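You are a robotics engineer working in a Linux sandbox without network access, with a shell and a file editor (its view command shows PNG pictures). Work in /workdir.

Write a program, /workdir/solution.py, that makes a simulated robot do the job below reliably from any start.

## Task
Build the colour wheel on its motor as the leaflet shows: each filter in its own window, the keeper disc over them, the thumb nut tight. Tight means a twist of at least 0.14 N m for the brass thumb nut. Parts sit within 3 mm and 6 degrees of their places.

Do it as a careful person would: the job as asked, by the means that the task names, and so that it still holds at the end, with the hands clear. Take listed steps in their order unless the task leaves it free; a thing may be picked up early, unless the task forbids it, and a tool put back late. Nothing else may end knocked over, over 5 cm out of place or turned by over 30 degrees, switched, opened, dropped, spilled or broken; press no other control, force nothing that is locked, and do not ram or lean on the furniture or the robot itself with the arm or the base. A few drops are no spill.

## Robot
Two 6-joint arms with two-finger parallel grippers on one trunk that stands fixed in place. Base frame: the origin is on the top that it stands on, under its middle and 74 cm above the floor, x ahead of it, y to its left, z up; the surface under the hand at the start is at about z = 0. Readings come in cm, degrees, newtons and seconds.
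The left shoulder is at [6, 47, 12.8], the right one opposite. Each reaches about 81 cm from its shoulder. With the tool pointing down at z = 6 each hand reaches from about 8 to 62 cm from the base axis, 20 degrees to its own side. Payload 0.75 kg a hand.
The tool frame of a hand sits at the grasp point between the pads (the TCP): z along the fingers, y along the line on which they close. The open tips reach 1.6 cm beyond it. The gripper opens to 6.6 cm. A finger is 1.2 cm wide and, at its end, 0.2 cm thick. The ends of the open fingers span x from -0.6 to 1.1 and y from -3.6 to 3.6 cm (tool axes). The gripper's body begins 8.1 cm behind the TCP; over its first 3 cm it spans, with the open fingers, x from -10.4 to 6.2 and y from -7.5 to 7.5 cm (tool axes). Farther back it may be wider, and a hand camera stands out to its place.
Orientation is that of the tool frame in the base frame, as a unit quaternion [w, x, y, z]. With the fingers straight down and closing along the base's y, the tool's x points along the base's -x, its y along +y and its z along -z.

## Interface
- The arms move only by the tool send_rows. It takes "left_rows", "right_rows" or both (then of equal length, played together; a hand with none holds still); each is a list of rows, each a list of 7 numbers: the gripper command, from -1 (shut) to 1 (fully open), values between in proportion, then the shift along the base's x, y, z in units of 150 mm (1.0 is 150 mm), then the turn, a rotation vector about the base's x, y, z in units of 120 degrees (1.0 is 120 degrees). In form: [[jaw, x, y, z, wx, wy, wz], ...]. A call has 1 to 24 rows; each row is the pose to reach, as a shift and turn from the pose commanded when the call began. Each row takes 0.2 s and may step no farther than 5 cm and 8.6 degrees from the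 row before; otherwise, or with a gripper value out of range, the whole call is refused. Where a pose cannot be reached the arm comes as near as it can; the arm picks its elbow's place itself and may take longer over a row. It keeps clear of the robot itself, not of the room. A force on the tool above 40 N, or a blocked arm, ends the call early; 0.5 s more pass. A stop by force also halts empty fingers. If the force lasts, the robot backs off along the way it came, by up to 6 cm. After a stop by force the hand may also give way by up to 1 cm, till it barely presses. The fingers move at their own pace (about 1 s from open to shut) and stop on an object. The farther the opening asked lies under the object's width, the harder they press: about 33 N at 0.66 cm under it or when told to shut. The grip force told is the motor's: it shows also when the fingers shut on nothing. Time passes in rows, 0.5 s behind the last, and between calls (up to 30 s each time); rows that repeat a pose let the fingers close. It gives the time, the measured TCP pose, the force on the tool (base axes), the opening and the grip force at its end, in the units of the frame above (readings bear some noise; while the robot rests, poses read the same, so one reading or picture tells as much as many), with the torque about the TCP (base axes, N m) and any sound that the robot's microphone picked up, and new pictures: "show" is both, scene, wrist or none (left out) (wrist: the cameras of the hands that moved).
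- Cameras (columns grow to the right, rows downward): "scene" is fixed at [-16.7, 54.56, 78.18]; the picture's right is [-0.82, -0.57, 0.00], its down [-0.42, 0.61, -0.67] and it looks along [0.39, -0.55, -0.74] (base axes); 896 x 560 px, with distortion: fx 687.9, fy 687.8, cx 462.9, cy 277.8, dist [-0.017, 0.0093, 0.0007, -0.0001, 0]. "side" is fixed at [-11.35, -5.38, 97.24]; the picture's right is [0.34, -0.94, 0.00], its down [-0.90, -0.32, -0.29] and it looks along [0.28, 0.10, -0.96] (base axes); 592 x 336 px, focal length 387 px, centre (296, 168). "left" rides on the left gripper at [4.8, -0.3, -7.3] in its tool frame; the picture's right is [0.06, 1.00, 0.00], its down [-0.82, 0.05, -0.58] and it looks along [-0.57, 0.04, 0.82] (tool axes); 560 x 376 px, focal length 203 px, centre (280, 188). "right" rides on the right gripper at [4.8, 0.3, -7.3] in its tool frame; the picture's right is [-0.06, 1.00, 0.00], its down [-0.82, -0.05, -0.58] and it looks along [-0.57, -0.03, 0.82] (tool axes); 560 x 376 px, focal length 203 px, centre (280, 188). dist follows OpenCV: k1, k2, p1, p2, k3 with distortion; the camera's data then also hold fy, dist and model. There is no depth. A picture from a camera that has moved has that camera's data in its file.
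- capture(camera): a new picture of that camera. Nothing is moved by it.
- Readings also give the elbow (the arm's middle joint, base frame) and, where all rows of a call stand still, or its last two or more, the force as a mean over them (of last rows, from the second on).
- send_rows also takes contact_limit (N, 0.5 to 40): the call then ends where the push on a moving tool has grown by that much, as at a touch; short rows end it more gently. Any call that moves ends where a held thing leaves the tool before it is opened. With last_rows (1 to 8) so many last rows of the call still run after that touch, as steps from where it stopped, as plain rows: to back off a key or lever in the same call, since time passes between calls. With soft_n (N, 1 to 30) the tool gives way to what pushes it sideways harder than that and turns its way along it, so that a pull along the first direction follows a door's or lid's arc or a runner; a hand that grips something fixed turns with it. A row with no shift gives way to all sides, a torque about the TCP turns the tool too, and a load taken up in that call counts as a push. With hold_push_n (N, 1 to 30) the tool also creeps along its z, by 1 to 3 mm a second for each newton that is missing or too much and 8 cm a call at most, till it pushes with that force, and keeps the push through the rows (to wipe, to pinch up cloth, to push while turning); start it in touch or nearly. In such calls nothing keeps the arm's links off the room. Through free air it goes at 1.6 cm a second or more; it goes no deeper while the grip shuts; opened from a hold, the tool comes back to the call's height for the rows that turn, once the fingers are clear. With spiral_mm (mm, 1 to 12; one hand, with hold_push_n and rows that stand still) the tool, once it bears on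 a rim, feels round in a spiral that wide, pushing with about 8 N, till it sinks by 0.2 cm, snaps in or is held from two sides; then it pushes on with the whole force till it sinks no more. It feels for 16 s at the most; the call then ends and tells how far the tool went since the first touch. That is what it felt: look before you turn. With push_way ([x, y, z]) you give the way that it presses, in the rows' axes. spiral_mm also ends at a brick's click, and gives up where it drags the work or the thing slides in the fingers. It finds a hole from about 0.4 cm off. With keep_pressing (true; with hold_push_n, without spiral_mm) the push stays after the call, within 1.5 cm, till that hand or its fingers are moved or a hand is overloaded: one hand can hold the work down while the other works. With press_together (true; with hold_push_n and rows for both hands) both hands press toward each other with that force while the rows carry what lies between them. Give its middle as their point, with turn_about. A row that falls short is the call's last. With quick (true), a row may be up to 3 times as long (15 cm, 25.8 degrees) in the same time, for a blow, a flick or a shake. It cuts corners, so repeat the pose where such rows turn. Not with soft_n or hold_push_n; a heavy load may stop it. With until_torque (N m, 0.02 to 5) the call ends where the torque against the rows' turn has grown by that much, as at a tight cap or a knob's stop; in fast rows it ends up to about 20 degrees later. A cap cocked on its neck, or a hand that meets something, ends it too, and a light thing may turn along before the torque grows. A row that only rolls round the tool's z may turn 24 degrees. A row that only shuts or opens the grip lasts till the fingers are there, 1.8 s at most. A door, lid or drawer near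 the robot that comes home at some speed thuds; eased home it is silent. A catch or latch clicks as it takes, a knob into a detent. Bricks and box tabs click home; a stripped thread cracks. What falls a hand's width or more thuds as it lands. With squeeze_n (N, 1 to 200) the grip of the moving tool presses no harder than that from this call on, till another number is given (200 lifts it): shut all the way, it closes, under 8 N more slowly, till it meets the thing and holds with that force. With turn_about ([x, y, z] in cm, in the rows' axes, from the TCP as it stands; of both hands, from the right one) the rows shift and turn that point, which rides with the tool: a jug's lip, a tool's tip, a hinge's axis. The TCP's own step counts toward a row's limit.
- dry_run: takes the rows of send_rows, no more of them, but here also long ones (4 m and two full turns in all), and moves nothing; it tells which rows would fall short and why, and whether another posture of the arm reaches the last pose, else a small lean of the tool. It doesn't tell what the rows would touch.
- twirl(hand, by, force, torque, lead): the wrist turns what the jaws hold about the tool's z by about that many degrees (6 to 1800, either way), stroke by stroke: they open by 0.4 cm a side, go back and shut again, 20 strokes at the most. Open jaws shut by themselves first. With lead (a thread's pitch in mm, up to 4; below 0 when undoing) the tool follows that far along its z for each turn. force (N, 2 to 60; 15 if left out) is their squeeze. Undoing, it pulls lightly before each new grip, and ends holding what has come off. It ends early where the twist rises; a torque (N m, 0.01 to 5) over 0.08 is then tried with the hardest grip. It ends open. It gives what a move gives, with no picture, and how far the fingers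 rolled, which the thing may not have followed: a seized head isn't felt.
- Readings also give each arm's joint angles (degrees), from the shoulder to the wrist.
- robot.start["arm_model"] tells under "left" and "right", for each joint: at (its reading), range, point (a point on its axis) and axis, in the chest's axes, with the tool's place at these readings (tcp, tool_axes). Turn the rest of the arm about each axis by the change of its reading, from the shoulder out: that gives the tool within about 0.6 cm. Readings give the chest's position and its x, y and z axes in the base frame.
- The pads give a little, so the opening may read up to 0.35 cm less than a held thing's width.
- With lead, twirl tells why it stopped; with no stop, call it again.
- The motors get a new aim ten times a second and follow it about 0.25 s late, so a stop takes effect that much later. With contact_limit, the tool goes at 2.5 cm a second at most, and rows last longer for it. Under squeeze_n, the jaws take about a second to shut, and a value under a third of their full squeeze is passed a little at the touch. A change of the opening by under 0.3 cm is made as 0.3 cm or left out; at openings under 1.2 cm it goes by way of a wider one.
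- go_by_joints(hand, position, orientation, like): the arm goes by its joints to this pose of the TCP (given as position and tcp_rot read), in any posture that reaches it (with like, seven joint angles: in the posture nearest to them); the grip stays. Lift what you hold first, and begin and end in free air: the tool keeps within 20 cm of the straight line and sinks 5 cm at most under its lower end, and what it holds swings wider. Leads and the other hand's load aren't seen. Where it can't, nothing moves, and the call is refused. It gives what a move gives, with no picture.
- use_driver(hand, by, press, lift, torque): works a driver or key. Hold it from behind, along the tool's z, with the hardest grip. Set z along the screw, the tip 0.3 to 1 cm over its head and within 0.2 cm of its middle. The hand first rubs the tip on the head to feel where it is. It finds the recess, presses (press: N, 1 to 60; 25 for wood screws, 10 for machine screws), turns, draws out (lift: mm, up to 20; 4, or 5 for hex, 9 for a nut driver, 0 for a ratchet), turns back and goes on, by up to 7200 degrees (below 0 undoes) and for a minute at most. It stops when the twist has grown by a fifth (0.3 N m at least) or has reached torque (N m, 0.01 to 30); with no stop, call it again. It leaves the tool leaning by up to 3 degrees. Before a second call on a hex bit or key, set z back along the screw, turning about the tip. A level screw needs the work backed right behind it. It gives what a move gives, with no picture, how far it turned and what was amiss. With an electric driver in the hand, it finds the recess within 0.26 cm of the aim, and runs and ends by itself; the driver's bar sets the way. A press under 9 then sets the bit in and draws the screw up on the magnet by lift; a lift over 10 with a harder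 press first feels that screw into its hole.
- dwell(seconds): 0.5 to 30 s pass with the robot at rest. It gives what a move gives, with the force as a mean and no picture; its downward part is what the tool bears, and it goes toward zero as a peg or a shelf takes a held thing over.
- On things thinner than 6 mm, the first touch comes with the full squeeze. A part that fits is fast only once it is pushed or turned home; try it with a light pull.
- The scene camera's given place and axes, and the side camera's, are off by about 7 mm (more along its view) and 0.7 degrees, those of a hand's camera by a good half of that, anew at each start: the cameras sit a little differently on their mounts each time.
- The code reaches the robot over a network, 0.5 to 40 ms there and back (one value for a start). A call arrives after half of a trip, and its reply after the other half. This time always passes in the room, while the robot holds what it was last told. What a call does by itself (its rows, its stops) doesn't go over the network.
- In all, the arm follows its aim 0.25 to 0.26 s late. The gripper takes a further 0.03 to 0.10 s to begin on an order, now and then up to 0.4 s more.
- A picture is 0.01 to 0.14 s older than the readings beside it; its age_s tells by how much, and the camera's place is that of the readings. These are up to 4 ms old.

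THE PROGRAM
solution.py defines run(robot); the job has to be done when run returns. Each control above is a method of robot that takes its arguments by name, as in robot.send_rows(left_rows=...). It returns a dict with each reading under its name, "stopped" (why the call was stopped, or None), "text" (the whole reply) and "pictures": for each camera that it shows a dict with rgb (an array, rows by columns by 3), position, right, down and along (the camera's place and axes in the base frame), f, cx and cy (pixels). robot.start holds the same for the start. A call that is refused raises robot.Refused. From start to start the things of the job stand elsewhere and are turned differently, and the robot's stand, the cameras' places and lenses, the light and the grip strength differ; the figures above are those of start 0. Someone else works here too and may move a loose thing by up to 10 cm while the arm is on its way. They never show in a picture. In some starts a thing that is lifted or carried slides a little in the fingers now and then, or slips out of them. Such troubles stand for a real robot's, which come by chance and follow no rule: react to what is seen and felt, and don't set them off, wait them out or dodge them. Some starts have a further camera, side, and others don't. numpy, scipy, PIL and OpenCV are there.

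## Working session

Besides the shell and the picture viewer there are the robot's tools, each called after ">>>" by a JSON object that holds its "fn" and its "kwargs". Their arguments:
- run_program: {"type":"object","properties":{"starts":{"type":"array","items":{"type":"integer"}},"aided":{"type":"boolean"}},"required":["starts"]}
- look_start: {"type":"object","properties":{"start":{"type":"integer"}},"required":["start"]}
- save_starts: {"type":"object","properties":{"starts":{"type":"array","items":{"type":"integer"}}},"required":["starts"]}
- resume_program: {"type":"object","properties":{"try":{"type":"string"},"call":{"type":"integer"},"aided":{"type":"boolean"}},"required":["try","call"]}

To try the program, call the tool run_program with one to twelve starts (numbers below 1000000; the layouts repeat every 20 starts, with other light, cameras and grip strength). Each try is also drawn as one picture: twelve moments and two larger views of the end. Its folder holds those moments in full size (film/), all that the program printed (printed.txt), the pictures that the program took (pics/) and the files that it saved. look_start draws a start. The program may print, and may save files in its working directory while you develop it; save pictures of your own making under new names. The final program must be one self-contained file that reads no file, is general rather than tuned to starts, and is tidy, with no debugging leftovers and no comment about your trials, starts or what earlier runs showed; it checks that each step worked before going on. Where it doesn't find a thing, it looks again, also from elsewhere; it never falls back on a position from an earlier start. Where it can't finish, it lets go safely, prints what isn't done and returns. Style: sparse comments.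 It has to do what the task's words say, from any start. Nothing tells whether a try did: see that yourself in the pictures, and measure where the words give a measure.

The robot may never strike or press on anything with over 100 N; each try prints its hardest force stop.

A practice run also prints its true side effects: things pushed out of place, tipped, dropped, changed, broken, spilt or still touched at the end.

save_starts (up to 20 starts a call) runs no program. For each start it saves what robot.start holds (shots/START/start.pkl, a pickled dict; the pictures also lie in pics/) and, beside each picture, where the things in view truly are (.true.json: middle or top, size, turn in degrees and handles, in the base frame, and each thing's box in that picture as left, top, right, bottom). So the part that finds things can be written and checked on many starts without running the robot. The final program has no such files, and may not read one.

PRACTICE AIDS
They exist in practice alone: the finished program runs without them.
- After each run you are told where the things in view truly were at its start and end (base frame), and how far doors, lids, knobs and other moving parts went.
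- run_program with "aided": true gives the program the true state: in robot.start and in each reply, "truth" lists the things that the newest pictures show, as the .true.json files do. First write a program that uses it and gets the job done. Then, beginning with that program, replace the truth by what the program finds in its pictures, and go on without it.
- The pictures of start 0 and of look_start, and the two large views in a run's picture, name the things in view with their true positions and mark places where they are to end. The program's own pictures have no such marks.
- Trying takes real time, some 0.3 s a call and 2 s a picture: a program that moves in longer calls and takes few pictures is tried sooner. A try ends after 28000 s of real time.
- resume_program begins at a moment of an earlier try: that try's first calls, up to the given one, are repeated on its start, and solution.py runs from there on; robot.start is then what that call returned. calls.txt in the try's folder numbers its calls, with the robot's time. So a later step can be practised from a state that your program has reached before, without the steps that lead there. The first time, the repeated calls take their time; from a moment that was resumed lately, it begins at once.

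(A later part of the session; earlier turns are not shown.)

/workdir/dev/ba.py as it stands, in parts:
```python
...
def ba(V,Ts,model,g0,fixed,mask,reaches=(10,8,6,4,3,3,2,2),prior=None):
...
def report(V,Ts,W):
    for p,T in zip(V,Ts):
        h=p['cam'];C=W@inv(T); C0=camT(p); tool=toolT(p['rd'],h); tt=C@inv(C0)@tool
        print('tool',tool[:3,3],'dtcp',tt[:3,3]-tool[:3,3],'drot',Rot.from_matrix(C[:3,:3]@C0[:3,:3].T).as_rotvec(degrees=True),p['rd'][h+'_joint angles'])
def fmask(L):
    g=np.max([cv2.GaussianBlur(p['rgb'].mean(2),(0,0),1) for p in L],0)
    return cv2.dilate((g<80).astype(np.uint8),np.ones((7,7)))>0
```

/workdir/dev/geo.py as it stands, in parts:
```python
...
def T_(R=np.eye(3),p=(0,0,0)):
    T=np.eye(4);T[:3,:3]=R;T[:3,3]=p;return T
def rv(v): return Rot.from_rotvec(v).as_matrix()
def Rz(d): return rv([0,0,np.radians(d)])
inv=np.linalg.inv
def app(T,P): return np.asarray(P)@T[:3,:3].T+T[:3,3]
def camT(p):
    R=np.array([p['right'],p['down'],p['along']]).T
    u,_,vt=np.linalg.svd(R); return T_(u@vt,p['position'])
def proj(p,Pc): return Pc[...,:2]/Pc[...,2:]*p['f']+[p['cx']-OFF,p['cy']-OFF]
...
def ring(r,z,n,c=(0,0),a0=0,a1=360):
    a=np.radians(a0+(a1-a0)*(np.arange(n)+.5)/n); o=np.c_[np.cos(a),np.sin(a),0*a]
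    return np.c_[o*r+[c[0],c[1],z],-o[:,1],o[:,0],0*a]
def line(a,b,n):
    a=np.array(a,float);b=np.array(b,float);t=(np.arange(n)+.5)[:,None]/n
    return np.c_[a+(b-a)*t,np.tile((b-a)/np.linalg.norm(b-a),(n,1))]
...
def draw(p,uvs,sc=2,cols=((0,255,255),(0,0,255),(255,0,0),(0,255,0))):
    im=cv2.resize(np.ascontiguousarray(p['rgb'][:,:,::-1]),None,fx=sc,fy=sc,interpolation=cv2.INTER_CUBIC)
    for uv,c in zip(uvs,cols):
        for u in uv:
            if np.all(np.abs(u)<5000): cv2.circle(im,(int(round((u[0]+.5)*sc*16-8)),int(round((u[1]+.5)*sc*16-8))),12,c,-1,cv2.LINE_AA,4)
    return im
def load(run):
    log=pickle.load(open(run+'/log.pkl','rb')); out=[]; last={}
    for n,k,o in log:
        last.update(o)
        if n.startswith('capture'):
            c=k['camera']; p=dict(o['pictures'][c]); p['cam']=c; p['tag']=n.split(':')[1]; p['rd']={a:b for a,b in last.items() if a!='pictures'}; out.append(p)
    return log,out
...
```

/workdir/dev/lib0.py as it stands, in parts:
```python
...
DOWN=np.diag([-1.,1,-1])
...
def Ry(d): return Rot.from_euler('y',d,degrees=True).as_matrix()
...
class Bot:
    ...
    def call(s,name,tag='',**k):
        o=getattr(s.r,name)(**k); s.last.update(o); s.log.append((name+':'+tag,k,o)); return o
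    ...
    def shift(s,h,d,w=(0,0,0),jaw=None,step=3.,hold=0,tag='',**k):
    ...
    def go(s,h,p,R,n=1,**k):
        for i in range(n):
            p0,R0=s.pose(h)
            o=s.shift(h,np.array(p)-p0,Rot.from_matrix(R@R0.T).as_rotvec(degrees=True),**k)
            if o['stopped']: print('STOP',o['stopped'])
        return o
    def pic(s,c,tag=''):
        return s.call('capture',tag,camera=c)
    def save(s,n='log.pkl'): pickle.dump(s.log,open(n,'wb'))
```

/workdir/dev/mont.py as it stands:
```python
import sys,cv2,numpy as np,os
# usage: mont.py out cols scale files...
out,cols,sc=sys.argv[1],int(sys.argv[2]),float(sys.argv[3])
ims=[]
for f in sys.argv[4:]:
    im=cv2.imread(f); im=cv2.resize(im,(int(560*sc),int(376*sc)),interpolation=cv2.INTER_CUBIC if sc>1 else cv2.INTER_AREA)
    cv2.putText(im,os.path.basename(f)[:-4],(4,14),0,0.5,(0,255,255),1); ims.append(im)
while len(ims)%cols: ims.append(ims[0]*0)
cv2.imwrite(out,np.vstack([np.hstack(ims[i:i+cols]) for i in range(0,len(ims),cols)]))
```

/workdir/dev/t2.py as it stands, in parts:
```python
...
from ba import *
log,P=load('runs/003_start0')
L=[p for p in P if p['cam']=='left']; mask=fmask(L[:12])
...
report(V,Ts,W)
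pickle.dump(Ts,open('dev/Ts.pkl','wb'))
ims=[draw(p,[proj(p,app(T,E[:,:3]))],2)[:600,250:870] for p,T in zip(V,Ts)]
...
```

View /workdir/dev/a.png

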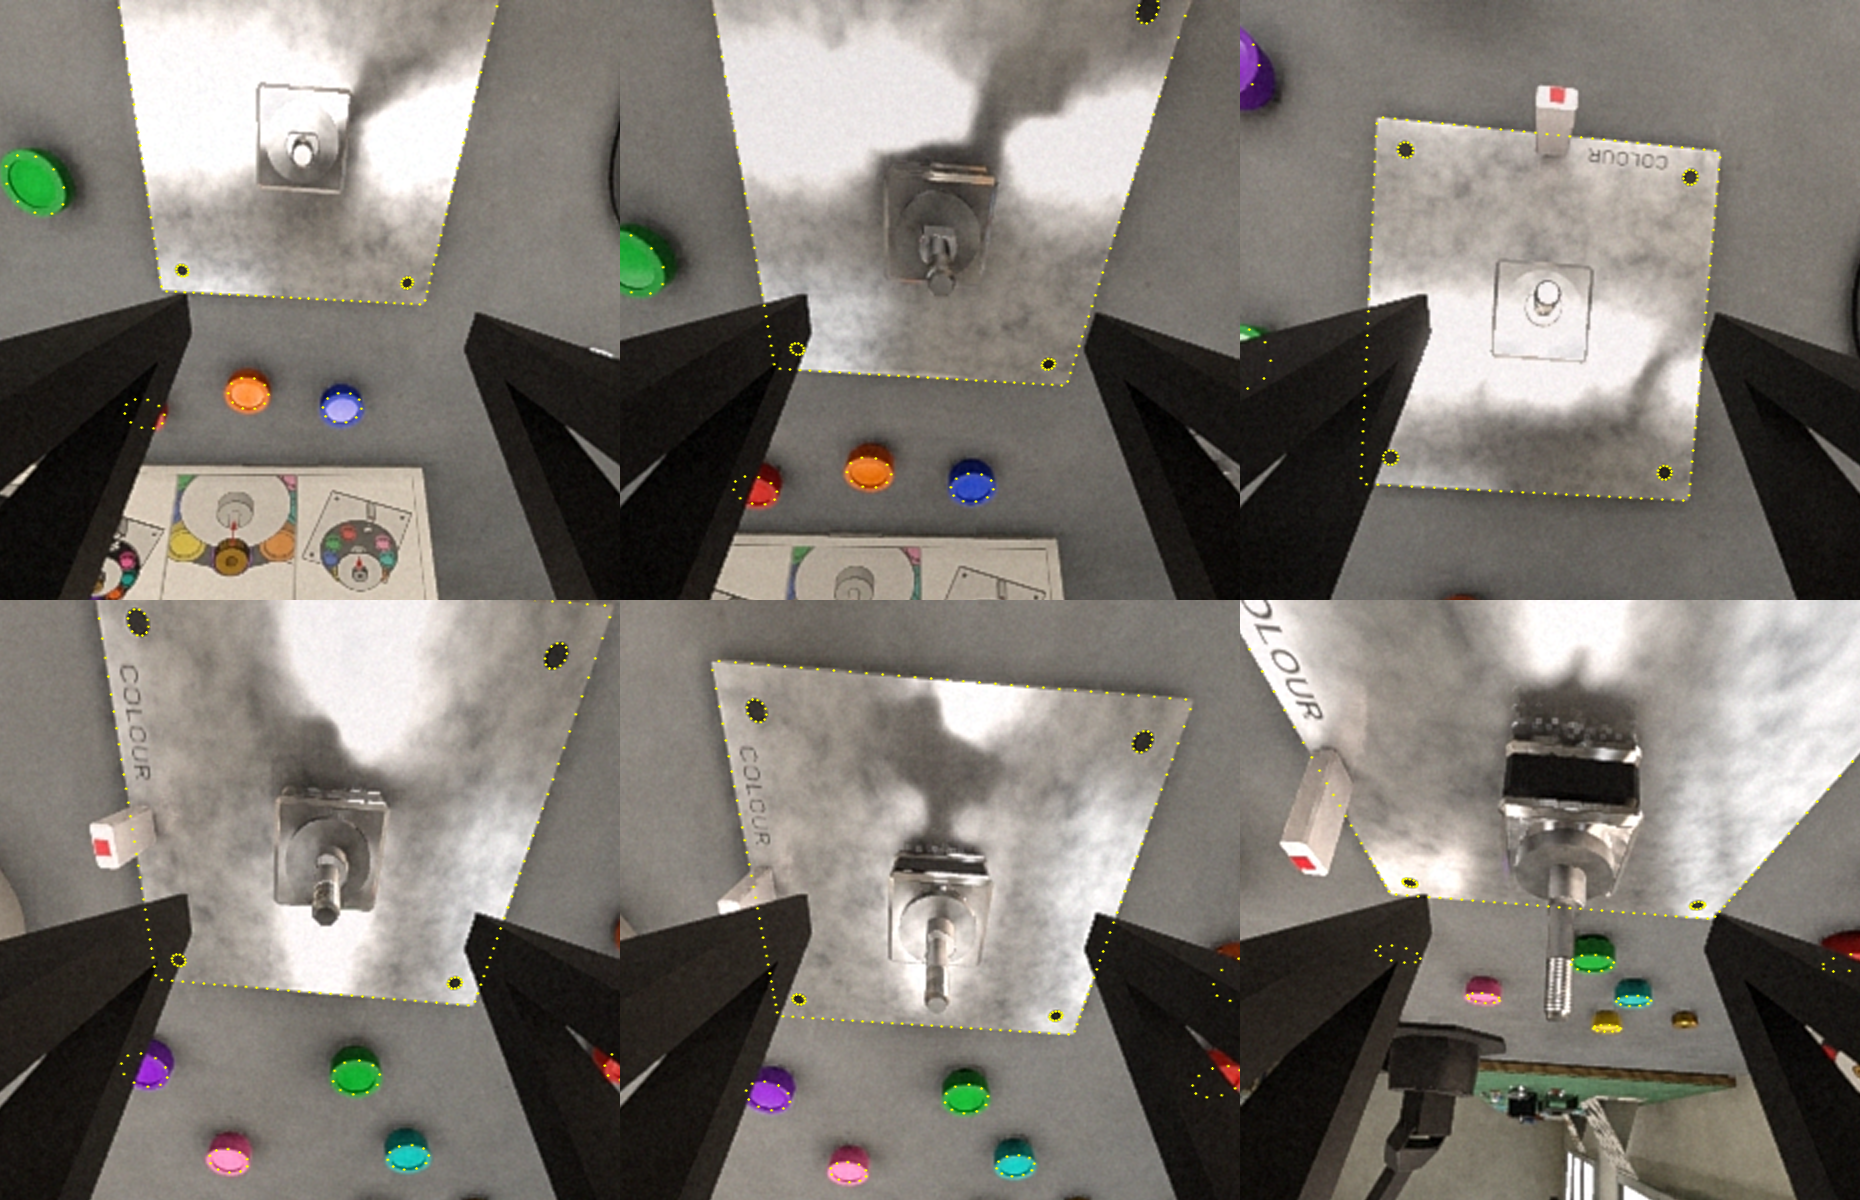

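```bash
cd /workdir; cat > dev/t3.py <<'E'
import sys; sys.path.insert(0,'dev')
from ba import *
log,P=load('runs/003_start0')
L=[p for p in P if p['cam']=='left']; mask=fmask(L[:12])
V=L[7:]; Ts=pickle.load(open('dev/Ts.pkl','rb'))
def model(zp,zs,sr):
    x0,x1,y=-9,9,8.5
    E=[line([x0,-y,zp],[x1,-y,zp],30),line([x1,-y,zp],[x1,y,zp],30),line([x1,y,zp],[x0,y,zp],30),line([x0,y,zp],[x0,-y,zp],30)]
    E+=[ring(sr,zs,12,(a,b)) for a in (-7.5,7.5) for b in (-7,7)]
    return np.vstack(E)
E,Ts=ba(V,Ts,model,dict(zp=.8,zs=.95,sr=.37),['zp'],mask,(3,2,2,2))
def tri(obs):
    r=least_squares(lambda X:np.concatenate([proj(V[i],app(Ts[i],X))-np.array(u) for i,u in obs.items()]),[0,0,5.])
    return r.x, np.abs(r.fun).max()
print('tip',tri({0:(275.5,76.3),1:(284.7,142),2:(278.5,146),3:(287.3,157.5),4:(283.3,201.3)}))
print('collar',tri({1:(284.3,115),3:(289,127),4:(283.5,164.5),5:(287,132)}))
red={}
for i in (2,3,5):
    im=V[i]['rgb'].astype(int); m=((im[...,0]-im[...,1])>90)&(im[...,2]<110)&(abs(im[...,1]-im[...,2])<25)
    n,l,st,c=cv2.connectedComponentsWithStats(m.astype(np.uint8))
    u=proj(V[i],app(Ts[i],[-8.6,0,5.]));k=np.argmin(np.linalg.norm(c-u,axis=1)); red[i]=c[k]
print('red',tri(red),red)
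i=5
for nm,uv in dict(threadstart=(284.3,180),Dtop=(287,153),Dbot=(288,136)).items():
    zs=np.arange(3,10,.01); d=np.linalg.norm(proj(V[i],app(Ts[i],np.c_[0*zs,0*zs,zs]))-uv,axis=1); print(nm,zs[d.argmin()],d.min())
X=np.vstack([ring(.37,9.4,16),ring(.39,7.7,16),ring(.6,5.8,16),ring(.6,4.5,16),ring(1.7,4.5,40),ring(1.7,3.9,40)])
ims=[draw(p,[proj(p,app(T,X[:,:3]))],6)[y*6:(y+125)*6,245*6:325*6] for p,T,y in zip(V[1:2]+V[3:],Ts[1:2]+Ts[3:],(50,60,100,95))]
cv2.imwrite('dev/a.png',np.hstack(ims))
pickle.dump(Ts,open('dev/Ts.pkl','wb'))
def guess(p):
    C=camT(p).copy(); C[:3,:3]=rv(np.radians([.3,1.5,1.2]))@C[:3,:3]; C[:3,3]+=[.25,-.35,-.1]; return C
print('keeper')
V=L[4:7]; W=T_(Rz(0),[37.2,26.3,0])
def model(R,zd,rh,zh,rb): return np.vstack([ring(R,zd,72),ring(rh,zh,30),ring(rb,zh,12)])
E,Ts=ba(V,[inv(guess(p))@W for p in V],model,dict(R=4.45,zd=.2,rh=1.3,zh=1.4,rb=.42),['R','zh'],mask,(8,6,4,3,2,2,2),prior=.5); report(V,Ts,W)
R_=[p for p in P if p['cam']=='right']; mask=fmask(R_)
print('filter')
V=R_[2:4]; W=T_(Rz(0),[28.3,-26.6,0])
def model(R,ri,z): return np.vstack([ring(R,z,40),ring(ri,z,30)])
E,Ts=ba(V,[inv(camT(p))@W for p in V],model,dict(R=1.6,ri=1.2,z=1.8),['R','z'],mask,(14,10,8,6,4,3,2,2,2),prior=1); report(V,Ts,W)
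X=np.vstack([ring(1.6,.6,40),ring(1.25,0,40)])
ims=[draw(p,[proj(p,app(T,E[:,:3])),proj(p,app(T,X[:,:3]))],5)[y*5:(y+110)*5,245*5:345*5] for p,T,y in zip(V,Ts,(90,55))]
print('nut')
V=R_[0:3]; W=T_(Rz(0),[36.1,-24.3,0])
def model(R,ri,z): return np.vstack([ring(R,z,40),ring(ri,z,16)])
E,Ts=ba(V,[inv(camT(p))@W for p in V],model,dict(R=1.27,ri=.42,z=1.5),['R','z'],mask,(14,10,8,6,4,3,2,2,2),prior=3); report(V,Ts,W)
X=np.vstack([ring(1.3,.4,40),ring(.8,0,40)])
ims+=[draw(p,[proj(p,app(T,E[:,:3])),proj(p,app(T,X[:,:3]))],5)[y*5:(y+110)*5,x*5:(x+80)*5] for p,T,y,x in zip(V[1:],Ts[1:],(90,180),(240,280))]
cv2.imwrite('dev/b.png',np.hstack(ims))
E
python3 dev/t3.py
```

```text
{'zp': 0.8, 'zs': 0.986, 'sr': 0.362} 0.11402824569474543
tip (array([-0.02, -0.03,  9.38]), np.float64(1.778359901929207))
collar (array([-0.03,  0.07,  4.26]), np.float64(2.145436320708825))
red (array([-8.35, -0.01,  4.91]), np.float64(0.2776272471461567)) {2: array([283.31,  47.17]), 3: array([175.71, 123.32]), 5: array([155.59, 130.65])}
threadstart 7.6699999999999005 0.11040122536134687
Dtop 5.79999999999994 1.210159376696932
Dbot 4.519999999999968 1.340400682181467
keeper
{'R': 4.45, 'zd': 0.156, 'rh': 1.384, 'zh': 1.4, 'rb': 0.403} 0.1511343022877681
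tool [36.8  26.26  9.78] dtcp [-0.08 -0.23 -0.23] drot [0.03 1.82 1.2 ] [33.7, 7.8, 0.0, 105.7, 0.5, 67.6, 32.8]
tool [37.7  25.91  4.48] dtcp [ 0.03 -0.21 -0.23] drot [-0.03  2.48  1.19] [33.6, 13.0, 0.0, 109.8, 0.0, 56.4, 33.6]
tool [38.98 26.75  3.61] dtcp [-0.2  -0.24  0.01] drot [-0.93  0.87  1.18] [25.4, 32.2, 0.0, 85.8, 11.9, 89.6, 22.7]
filter
{'R': 1.6, 'ri': 1.598, 'z': 1.8} 0.328424714414174
tool [ 28.28 -26.48   4.54] dtcp [ 0.34 -0.32  2.04] drot [0.09 9.02 0.  ] [42.6, 1.3, 0.0, 126.0, 0.1, 53.4, 42.3]
tool [ 27.31 -26.64   4.01] dtcp [ 5.69  0.96 -0.43] drot [ -0.05 -28.18   0.05] [67.4, -4.2, 0.0, 147.0, -66.5, 40.2, 121.9]
nut
{'R': 1.27, 'ri': 0.006, 'z': 1.5} 0.5131258511396918
tool [ 35.7  -25.     9.85] dtcp [-2.75 -0.4   8.24] drot [ 0.  0. -0.] [36.5, 7.0, 0.0, 106.6, 0.1, 66.6, 36.4]
tool [ 36.57 -23.66   3.4 ] dtcp [-2.38  0.1   5.05] drot [ 0.  0. -0.] [37.3, 14.9, 0.0, 109.4, 0.1, 55.1, 37.3]
tool [ 28.28 -26.48   4.54] dtcp [-6.35 -1.1   5.46] drot [ 0.01  0.01 -0.  ] [42.6, 1.3, 0.0, 126.0, 0.1, 53.4, 42.3]
```

View /workdir/dev/a.png

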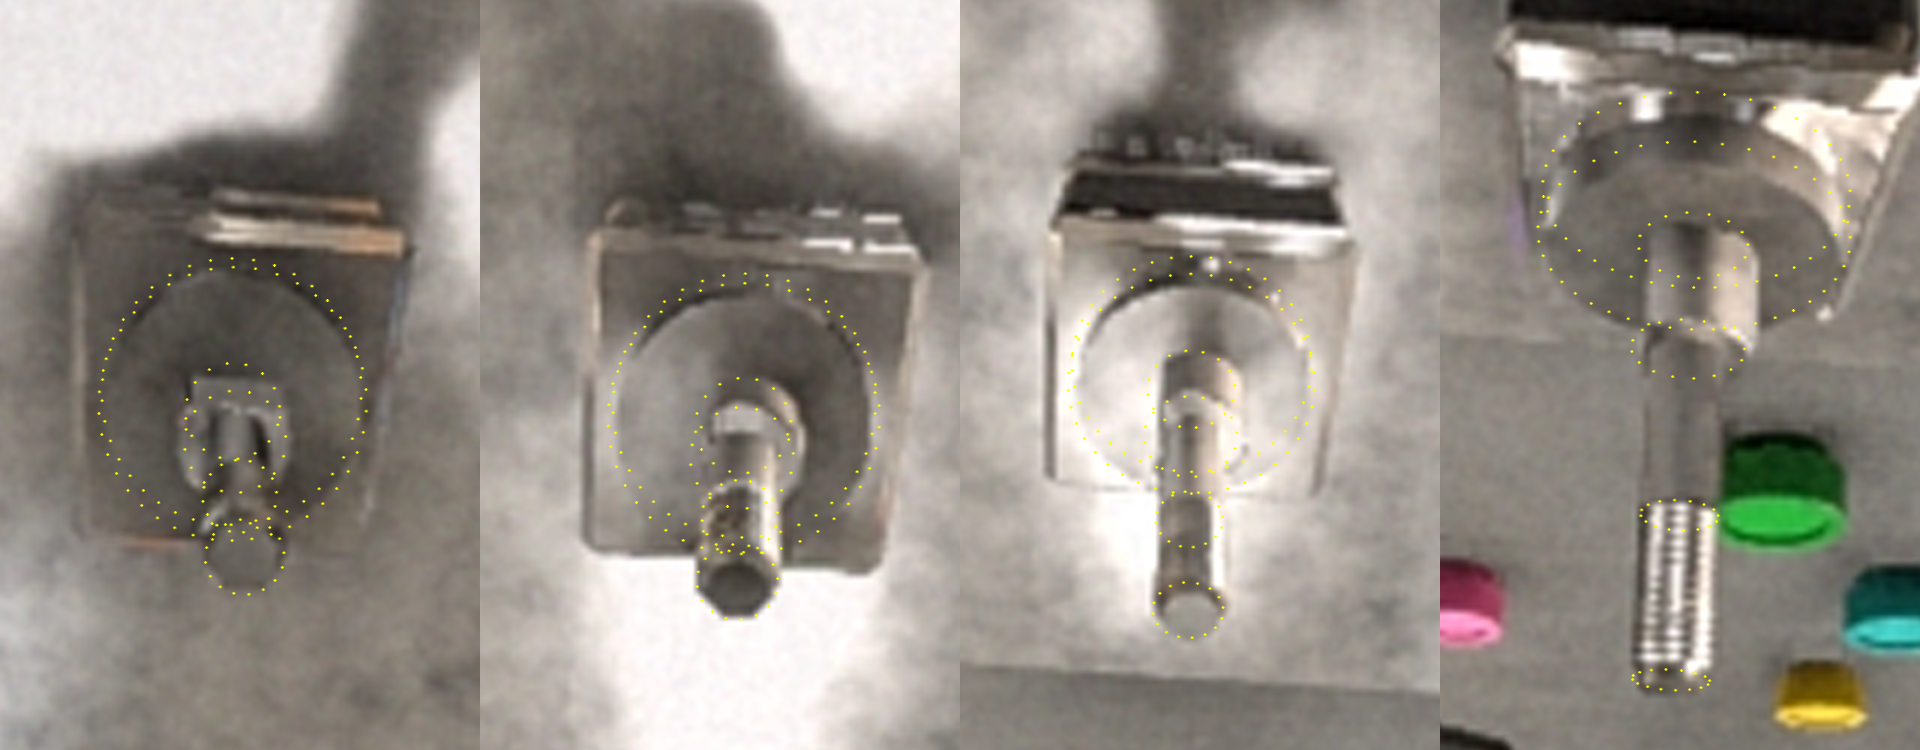

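View /workdir/dev/b.png

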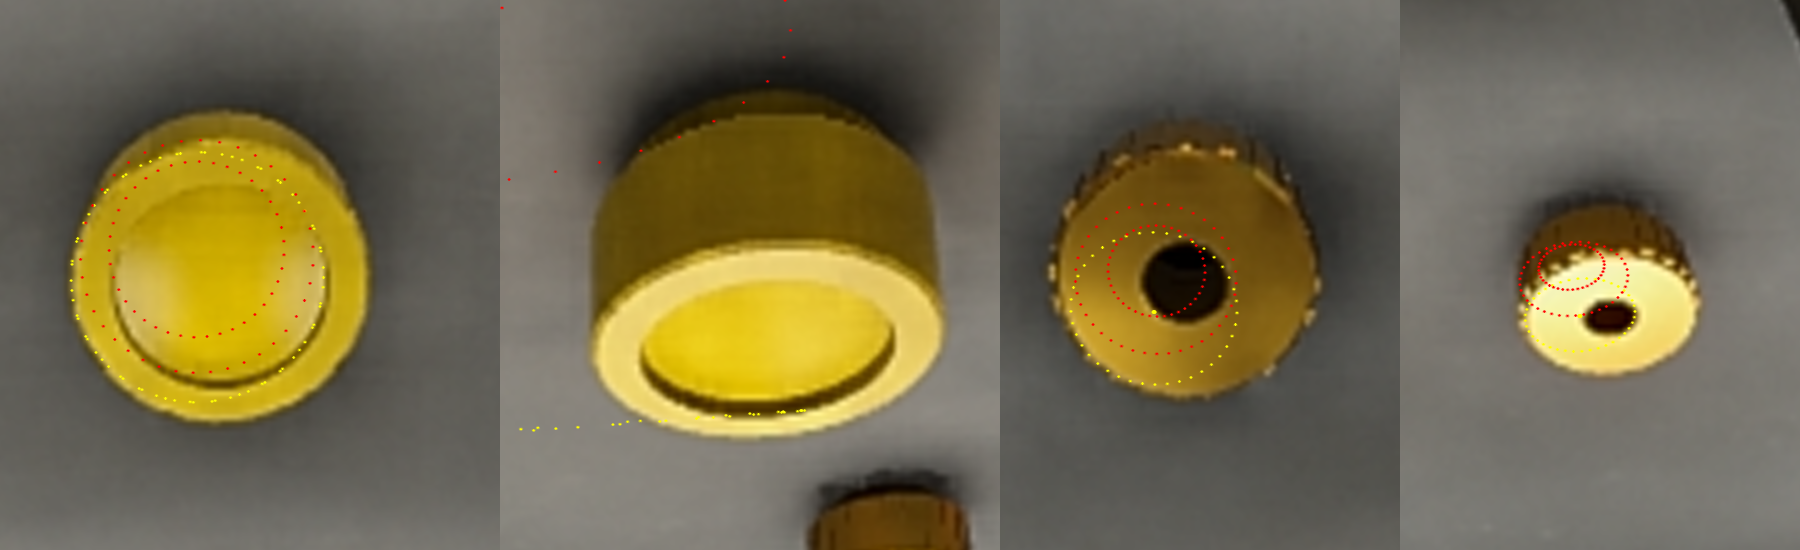

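```bash
cd /workdir
cat > solution.py <<'E'
import sys,os
sys.path.insert(0,'/workdir/dev')
from lib0 import *
def run(robot):
    b=Bot(robot); rng=np.random.default_rng(1)
    T={t['name']:t for t in robot.start['truth']}
    m=np.array(T['motor plate']['centre'])
    home={'left':[22,38,22],'right':[22,-38,22]}
    for h in home: b.go(h,home[h],DOWN)
    for h,sg in (('left',1),('right',-1)):
        b.go(h,[35,sg*47,14],Ry(35)@DOWN)
        for j in (1,.5,0,-.5,-1):
            b.shift(h,[0,0,0],jaw=j,hold=4); b.pic(h,'finger')
        b.shift(h,[0,0,0],jaw=1,hold=4)
        b.go(h,home[h],DOWN)
        for i in range(14):
            yaw=-sg*rng.uniform(-40,150); tilt=rng.uniform(0,15)*(i%2)
            R=Rz(yaw)@Ry(tilt)@DOWN
            p=np.array([m[0],m[1],0])+Rz(yaw)@[rng.uniform(-4,4),rng.uniform(-4,4),rng.uniform(12.5,17)]
            b.go(h,p,R,hold=2); b.pic(h,'plate')
        b.go(h,[m[0],m[1],14],Rz(-sg*50)@DOWN,hold=2)
        for ax in range(3):
            for d in (.1,.1,.1,.1,.1,.1,-.1,-.1,-.1,-.1,-.1,-.1,-.1,-.1,.2,.2,.2,-.4):
                b.shift(h,np.eye(3)[ax]*d,hold=1,tag='small')
            b.call('dwell','dwell',seconds=1); b.call('dwell','dwell',seconds=2)
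            b.pic(h,'plate')
        b.go(h,home[h],DOWN)
    b.save()
E
```

```text
(no output)
```

>>> {"fn": "run_program", "kwargs": {"starts": [0,7], "aided": true}}

```text
start 0: the program ran to its end; ended at 230 s after 214 calls; force stops 0; side effects: none; picture: runs/004_start0/film.png
truly, at the start (base frame, cm): filter wheel middle [18.6, 29.0, 1.0], turned 142.0 degrees; red filter middle [39.6, -5.9, 0.9], turned -25.0 degrees; green filter middle [24.0, -9.0, 0.9], turned -131.0 degrees; blue filter middle [38.3, 8.9, 0.9], turned -57.0 degrees; yellow filter middle [28.3, -26.6, 0.9], turned -161.0 degrees; purple filter middle [10.7, -9.9, 0.9], turned 168.0 degrees; orange filter middle [37.3, 1.9, 0.9], turned -56.0 degrees; teal filter middle [28.7, -16.5, 0.9], turned 21.0 degrees; pink filter middle [15.7, -18.7, 0.9], turned 103.0 degrees; keeper disc middle [37.2, 26.3, 0.7], turned -12.0 degrees; brass thumb nut middle [36.1, -24.3, 0.8], turned 69.0 degrees; motor plate middle [21.0, 5.0, 4.7], turned -90.0 degrees; colour wheel leaflet middle [55.8, -3.8, 13.3], turned -88.0 degrees
truly, at the end (base frame, cm): filter wheel middle [18.6, 29.0, 1.0], turned 142.0 degrees; red filter middle [39.6, -5.9, 0.9], turned -25.0 degrees; green filter middle [24.0, -9.0, 0.9], turned -131.0 degrees; blue filter middle [38.3, 8.9, 0.9], turned -57.0 degrees; yellow filter middle [28.3, -26.6, 0.9], turned -161.0 degrees; purple filter middle [10.7, -9.9, 0.9], turned 168.0 degrees; orange filter middle [37.3, 1.9, 0.9], turned -56.0 degrees; teal filter middle [28.7, -16.5, 0.9], turned 21.0 degrees; pink filter middle [15.7, -18.7, 0.9], turned 103.0 degrees; keeper disc middle [37.2, 26.3, 0.7], turned -12.0 degrees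; brass thumb nut middle [36.1, -24.3, 0.8], turned 69.0 degrees; motor plate middle [21.0, 5.0, 4.7], turned -90.0 degrees

start 7: the program ran to its end; ended at 240 s after 214 calls; force stops 0; side effects: none; picture: runs/004_start7/film.png
truly, at the start (base frame, cm): filter wheel middle [13.8, 28.0, 1.0], turned -63.0 degrees; red filter middle [21.3, -20.2, 0.9], turned -7.0 degrees; green filter middle [10.1, -24.7, 0.9], turned 97.0 degrees; blue filter middle [29.8, -20.2, 0.9], turned -46.0 degrees; yellow filter middle [43.4, 1.9, 0.9], turned 69.0 degrees; purple filter middle [35.1, -32.9, 0.9], turned -175.0 degrees; orange filter middle [23.2, -14.8, 0.9], turned 158.0 degrees; teal filter middle [41.4, -13.1, 0.9], turned 19.0 degrees; pink filter middle [39.1, -6.9, 0.9], turned -73.0 degrees; keeper disc middle [39.6, 24.9, 0.7], turned -141.0 degrees; brass thumb nut middle [24.2, -36.2, 0.8], turned 38.0 degrees; motor plate middle [26.0, 0.0, 4.7], turned -90.0 degrees; colour wheel leaflet middle [58.7, -4.5, 13.3], turned -92.0 degrees
truly, at the end (base frame, cm): filter wheel middle [13.8, 28.0, 1.0], turned -63.0 degrees; red filter middle [21.3, -20.2, 0.9], turned -7.0 degrees; green filter middle [10.1, -24.7, 0.9], turned 97.0 degrees; blue filter middle [29.8, -20.2, 0.9], turned -46.0 degrees; yellow filter middle [43.4, 1.9, 0.9], turned 69.0 degrees; purple filter middle [35.1, -32.9, 0.9], turned -175.0 degrees; orange filter middle [23.2, -14.8, 0.9], turned 158.0 degrees; teal filter middle [41.4, -13.1, 0.9], turned 19.0 degrees; pink filter middle [39.1, -6.9, 0.9], turned -73.0 degrees; keeper disc middle [39.6, 24.9, 0.7], turned -141.0 degrees; brass thumb nut middle [24.2, -36.2, 0.8], turned 38.0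 degrees; motor plate middle [26.0, 0.0, 4.7], turned -90.0 degrees
```

```bash
cd /workdir; cat > dev/t4.py <<'E'
import sys; sys.path.insert(0,'dev')
from ba import *
log,P=load('runs/004_start0')
prev=None;c=0
for n,k,o in log:
    if 'left_position' in o:
        if (n.endswith('small') and 'left_rows' in k) or (n.endswith('dwell') and c<56):
            d=np.array(k['left_rows'][-1][1:4])*15 if 'left_rows' in k else np.zeros(3); c+=1 if 'left_rows' in k else .6
            print(d*10,(np.array(o['left_position'])-prev)*10,o['left_contact_force'],o['left_tcp_rot'],o['time_s'])
        prev=np.array(o['left_position'])
for n,k,o in log:
    if 'left_rows' in k and abs(k['left_rows'][0][1])+abs(k['left_rows'][0][2])+abs(k['left_rows'][0][3])==0: print(k['left_rows'][0][0],o['left_width'],o['left_grasp_force'])
E
python3 dev/t4.py; python3 dev/mont.py dev/a.png 3 1 $(ls runs/004_start0/pics/*_left.png | sed -n 2,7p)
```

```text
[1. 0. 0.] [ 0.   0.1 -0.3] [0.2, -0.8, 3.0] [-0.003, 0.422, 0.907, -0.004] 55.5
[1. 0. 0.] [-0.1 -0.2 -1.2] [0.8, -0.8, 4.0] [-0.002, 0.423, 0.906, -0.004] 56.5
[1. 0. 0.] [ 1.   0.5 -0.5] [-1.3, 1.9, 1.2] [-0.003, 0.423, 0.906, -0.004] 57.4
[1. 0. 0.] [0.9 0.3 0.1] [-0.9, 3.0, 1.8] [-0.003, 0.423, 0.906, -0.004] 58.3
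[1. 0. 0.] [ 1.   0.5 -1.1] [-2.4, 4.5, -0.4] [-0.004, 0.423, 0.906, -0.002] 59.2
[1. 0. 0.] [ 0.1  0.  -0.3] [-3.3, 6.7, -0.5] [-0.004, 0.423, 0.906, -0.002] 60.1
[-1. -0. -0.] [ 0.  -0.1  0. ] [-2.6, 5.2, -0.6] [-0.004, 0.423, 0.906, -0.002] 61.0
[-1. -0. -0.] [ 0.1  0.  -0.1] [-0.5, 1.8, 0.7] [-0.004, 0.423, 0.906, -0.002] 62.0
[-1. -0. -0.] [-0.1  0.2 -0.4] [1.9, -2.8, 3.2] [-0.004, 0.423, 0.906, -0.002] 62.9
[-1. -0. -0.] [ 0.   0.  -0.1] [0.9, -1.9, 2.5] [-0.004, 0.423, 0.906, -0.002] 63.8
[-1. -0. -0.] [-1.2 -0.2 -0.8] [2.7, -5.1, 2.1] [-0.005, 0.423, 0.906, -0.002] 64.7
[-1. -0. -0.] [-1.1 -0.5 -0.1] [1.7, -5.2, 2.4] [-0.004, 0.423, 0.906, -0.001] 65.7
[-1. -0. -0.] [-0.1  0.  -0.2] [2.7, -3.2, 2.4] [-0.004, 0.423, 0.906, -0.001] 66.6
[-1. -0. -0.] [-1.  -0.2 -0.2] [2.4, -3.4, 1.4] [-0.004, 0.423, 0.906, -0.001] 67.5
[2. 0. 0.] [-0.1  0.1 -0.1] [1.2, -3.5, 1.1] [-0.004, 0.423, 0.906, -0.001] 68.4
[2. 0. 0.] [0.9 0.3 0.3] [-0.1, 0.2, 0.4] [-0.004, 0.423, 0.906, -0.001] 69.3
[2. 0. 0.] [ 2.7  1.2 -0.3] [-0.6, 2.2, 0.0] [-0.005, 0.424, 0.906, -0.001] 70.2
[-4. -0. -0.] [-1.  -0.5 -0.2] [0.0, -1.7, 1.3] [-0.005, 0.424, 0.906, -0.001] 71.2
[0. 0. 0.] [-0.1  0.  -0.1] [0.6, -1.1, 1.5] [-0.005, 0.424, 0.906, -0.001] 72.7
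[0. 0. 0.] [-0.1  0.  -0.1] [0.8, -1.0, 0.2] [-0.005, 0.424, 0.906, -0.001] 75.2
[0. 1. 0.] [-0.1  0.1 -0.1] [2.0, -7.0, 2.5] [-0.005, 0.424, 0.906, -0.001] 76.1
[0. 1. 0.] [-0.5  1.1 -1.8] [3.6, -8.7, 2.1] [-0.008, 0.424, 0.906, 0.001] 77.0
[0. 1. 0.] [-0.2  0.5 -0.5] [3.3, -9.5, 1.6] [-0.008, 0.424, 0.906, 0.001] 78.0
[0. 1. 0.] [0.1 0.  0. ] [2.6, -8.6, 1.5] [-0.008, 0.424, 0.906, 0.001] 78.9
[0. 1. 0.] [-0.6  1.2 -1.9] [3.3, -9.4, 1.8] [-0.009, 0.424, 0.906, 0.002] 79.8
[0. 1. 0.] [-0.4  1.2 -1.9] [4.4, -12.7, 0.6] [-0.01, 0.424, 0.906, 0.004] 80.7
[-0. -1. -0.] [ 0.  -0.1  0. ] [3.4, -11.4, 1.1] [-0.01, 0.424, 0.906, 0.003] 81.7
[-0. -1. -0.] [0.  0.1 0. ] [1.3, -4.2, -0.5] [-0.01, 0.424, 0.906, 0.003] 82.6
[-0. -1. -0.] [-0.1  0.2  0.3] [-0.3, 2.5, -3.0] [-0.01, 0.424, 0.906, 0.003] 83.5
[-0. -1. -0.] [ 0.4 -0.6  1.6] [-0.4, 3.6, -4.7] [-0.009, 0.424, 0.906, 0.003] 84.4
[-0. -1. -0.] [ 0.1 -1.   1.3] [-2.1, 5.9, -4.2] [-0.009, 0.424, 0.906, 0.001] 85.3
[-0. -1. -0.] [-0.1 -1.1  1.2] [-2.7, 6.9, -2.5] [-0.007, 0.424, 0.906, 0.0] 86.2
[-0. -1. -0.] [ 0.3 -1.2  2.2] [-3.2, 8.5, -2.8] [-0.006, 0.424, 0.906, -0.001] 87.2
[-0. -1. -0.] [ 0.4 -0.8  1.4] [-3.3, 8.1, -1.9] [-0.005, 0.424, 0.906, -0.002] 88.1
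[0. 2. 0.] [-0.1  0.   0. ] [0.9, -2.2, 0.5] [-0.005, 0.424, 0.906, -0.002] 89.0
[0. 2. 0.] [-0.6  0.7 -1.3] [2.7, -7.0, 2.9] [-0.006, 0.424, 0.906, -0.001] 89.9
[0. 2. 0.] [-0.6  1.8 -3.1] [3.1, -8.9, 2.1] [-0.008, 0.424, 0.906, 0.001] 90.8
[-0. -4. -0.] [ 0.1 -0.2  0.3] [-2.7, 7.0, -2.0] [-0.008, 0.424, 0.906, 0.001] 91.8
[0. 0. 0.] [ 0.1 -0.1  0.3] [-1.7, 6.4, -2.8] [-0.007, 0.424, 0.906, 0.001] 93.3
[0. 0. 0.] [ 0.1 -0.4  0.4] [-1.8, 5.6, -1.4] [-0.007, 0.424, 0.906, -0.001] 95.8
[0. 0. 1.] [0.  0.3 0.5] [-2.2, 7.1, -2.6] [-0.008, 0.424, 0.905, 0.001] 96.7
[0. 0. 1.] [ 0.2 -0.8  1.9] [-2.8, 8.0, -3.6] [-0.007, 0.424, 0.906, -0.001] 97.7
[0. 0. 1.] [0.  0.  0.5] [-2.4, 7.0, -3.6] [-0.008, 0.424, 0.906, 0.0] 98.6
[0. 0. 1.] [-0.1  0.   0.7] [-2.4, 6.4, -3.4] [-0.007, 0.424, 0.906, 0.001] 99.5
[0. 0. 1.] [0.  0.1 0.5] [-1.2, 6.3, -3.4] [-0.008, 0.424, 0.906, 0.001] 100.4
[0. 0. 1.] [-0.1 -0.1  0.5] [-2.4, 6.3, -3.6] [-0.008, 0.424, 0.906, 0.001] 101.3
[-0. -0. -1.] [ 0.  -0.1  0.2] [-1.8, 5.2, -2.9] [-0.008, 0.424, 0.906, 0.001] 102.2
[-0. -0. -1.] [ 0.1 -0.3  0.1] [1.5, -4.0, 1.0] [-0.007, 0.424, 0.906, 0.001] 103.2
[-0. -0. -1.] [ 0.  -0.2 -0.1] [1.3, -3.6, 2.3] [-0.007, 0.424, 0.906, 0.0] 104.1
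[-0. -0. -1.] [ 0.2 -0.4 -0.1] [1.1, -2.4, 1.3] [-0.006, 0.424, 0.906, -0.001] 105.0
[-0. -0. -1.] [ 0.2 -0.4  0. ] [1.0, -2.0, 2.0] [-0.006, 0.424, 0.906, -0.002] 105.9
[-0. -0. -1.] [ 0.2 -0.5 -0.8] [2.1, -4.0, 3.0] [-0.004, 0.424, 0.906, -0.003] 106.8
[-0. -0. -1.] [-0.3  0.5 -1.7] [1.6, -4.3, 3.8] [-0.004, 0.424, 0.906, -0.003] 107.8
[-0. -0. -1.] [ 0.   0.1 -0.2] [2.0, -4.4, 2.7] [-0.004, 0.424, 0.906, -0.003] 108.7
[0. 0. 2.] [-0.1  0.1 -0.1] [1.8, -4.7, 1.3] [-0.005, 0.424, 0.906, -0.003] 109.6
[0. 0. 2.] [ 0.   0.1 -0.2] [-0.2, 1.1, -1.0] [-0.006, 0.424, 0.906, -0.002] 110.5
[0. 0. 2.] [-0.7  1.8  0.9] [-2.7, 4.7, -3.6] [-0.009, 0.424, 0.906, 0.001] 111.5
[-0. -0. -4.] [ 0.6 -1.5 -0.1] [0.0, 0.3, 1.2] [-0.006, 0.424, 0.906, -0.001] 112.4
1.0 6.59 0.0
0.5 4.99 0.1
0.0 3.31 0.0
-0.5 1.72 0.1
-1.0 0.0 26.0
1.0 6.59 0.0
```

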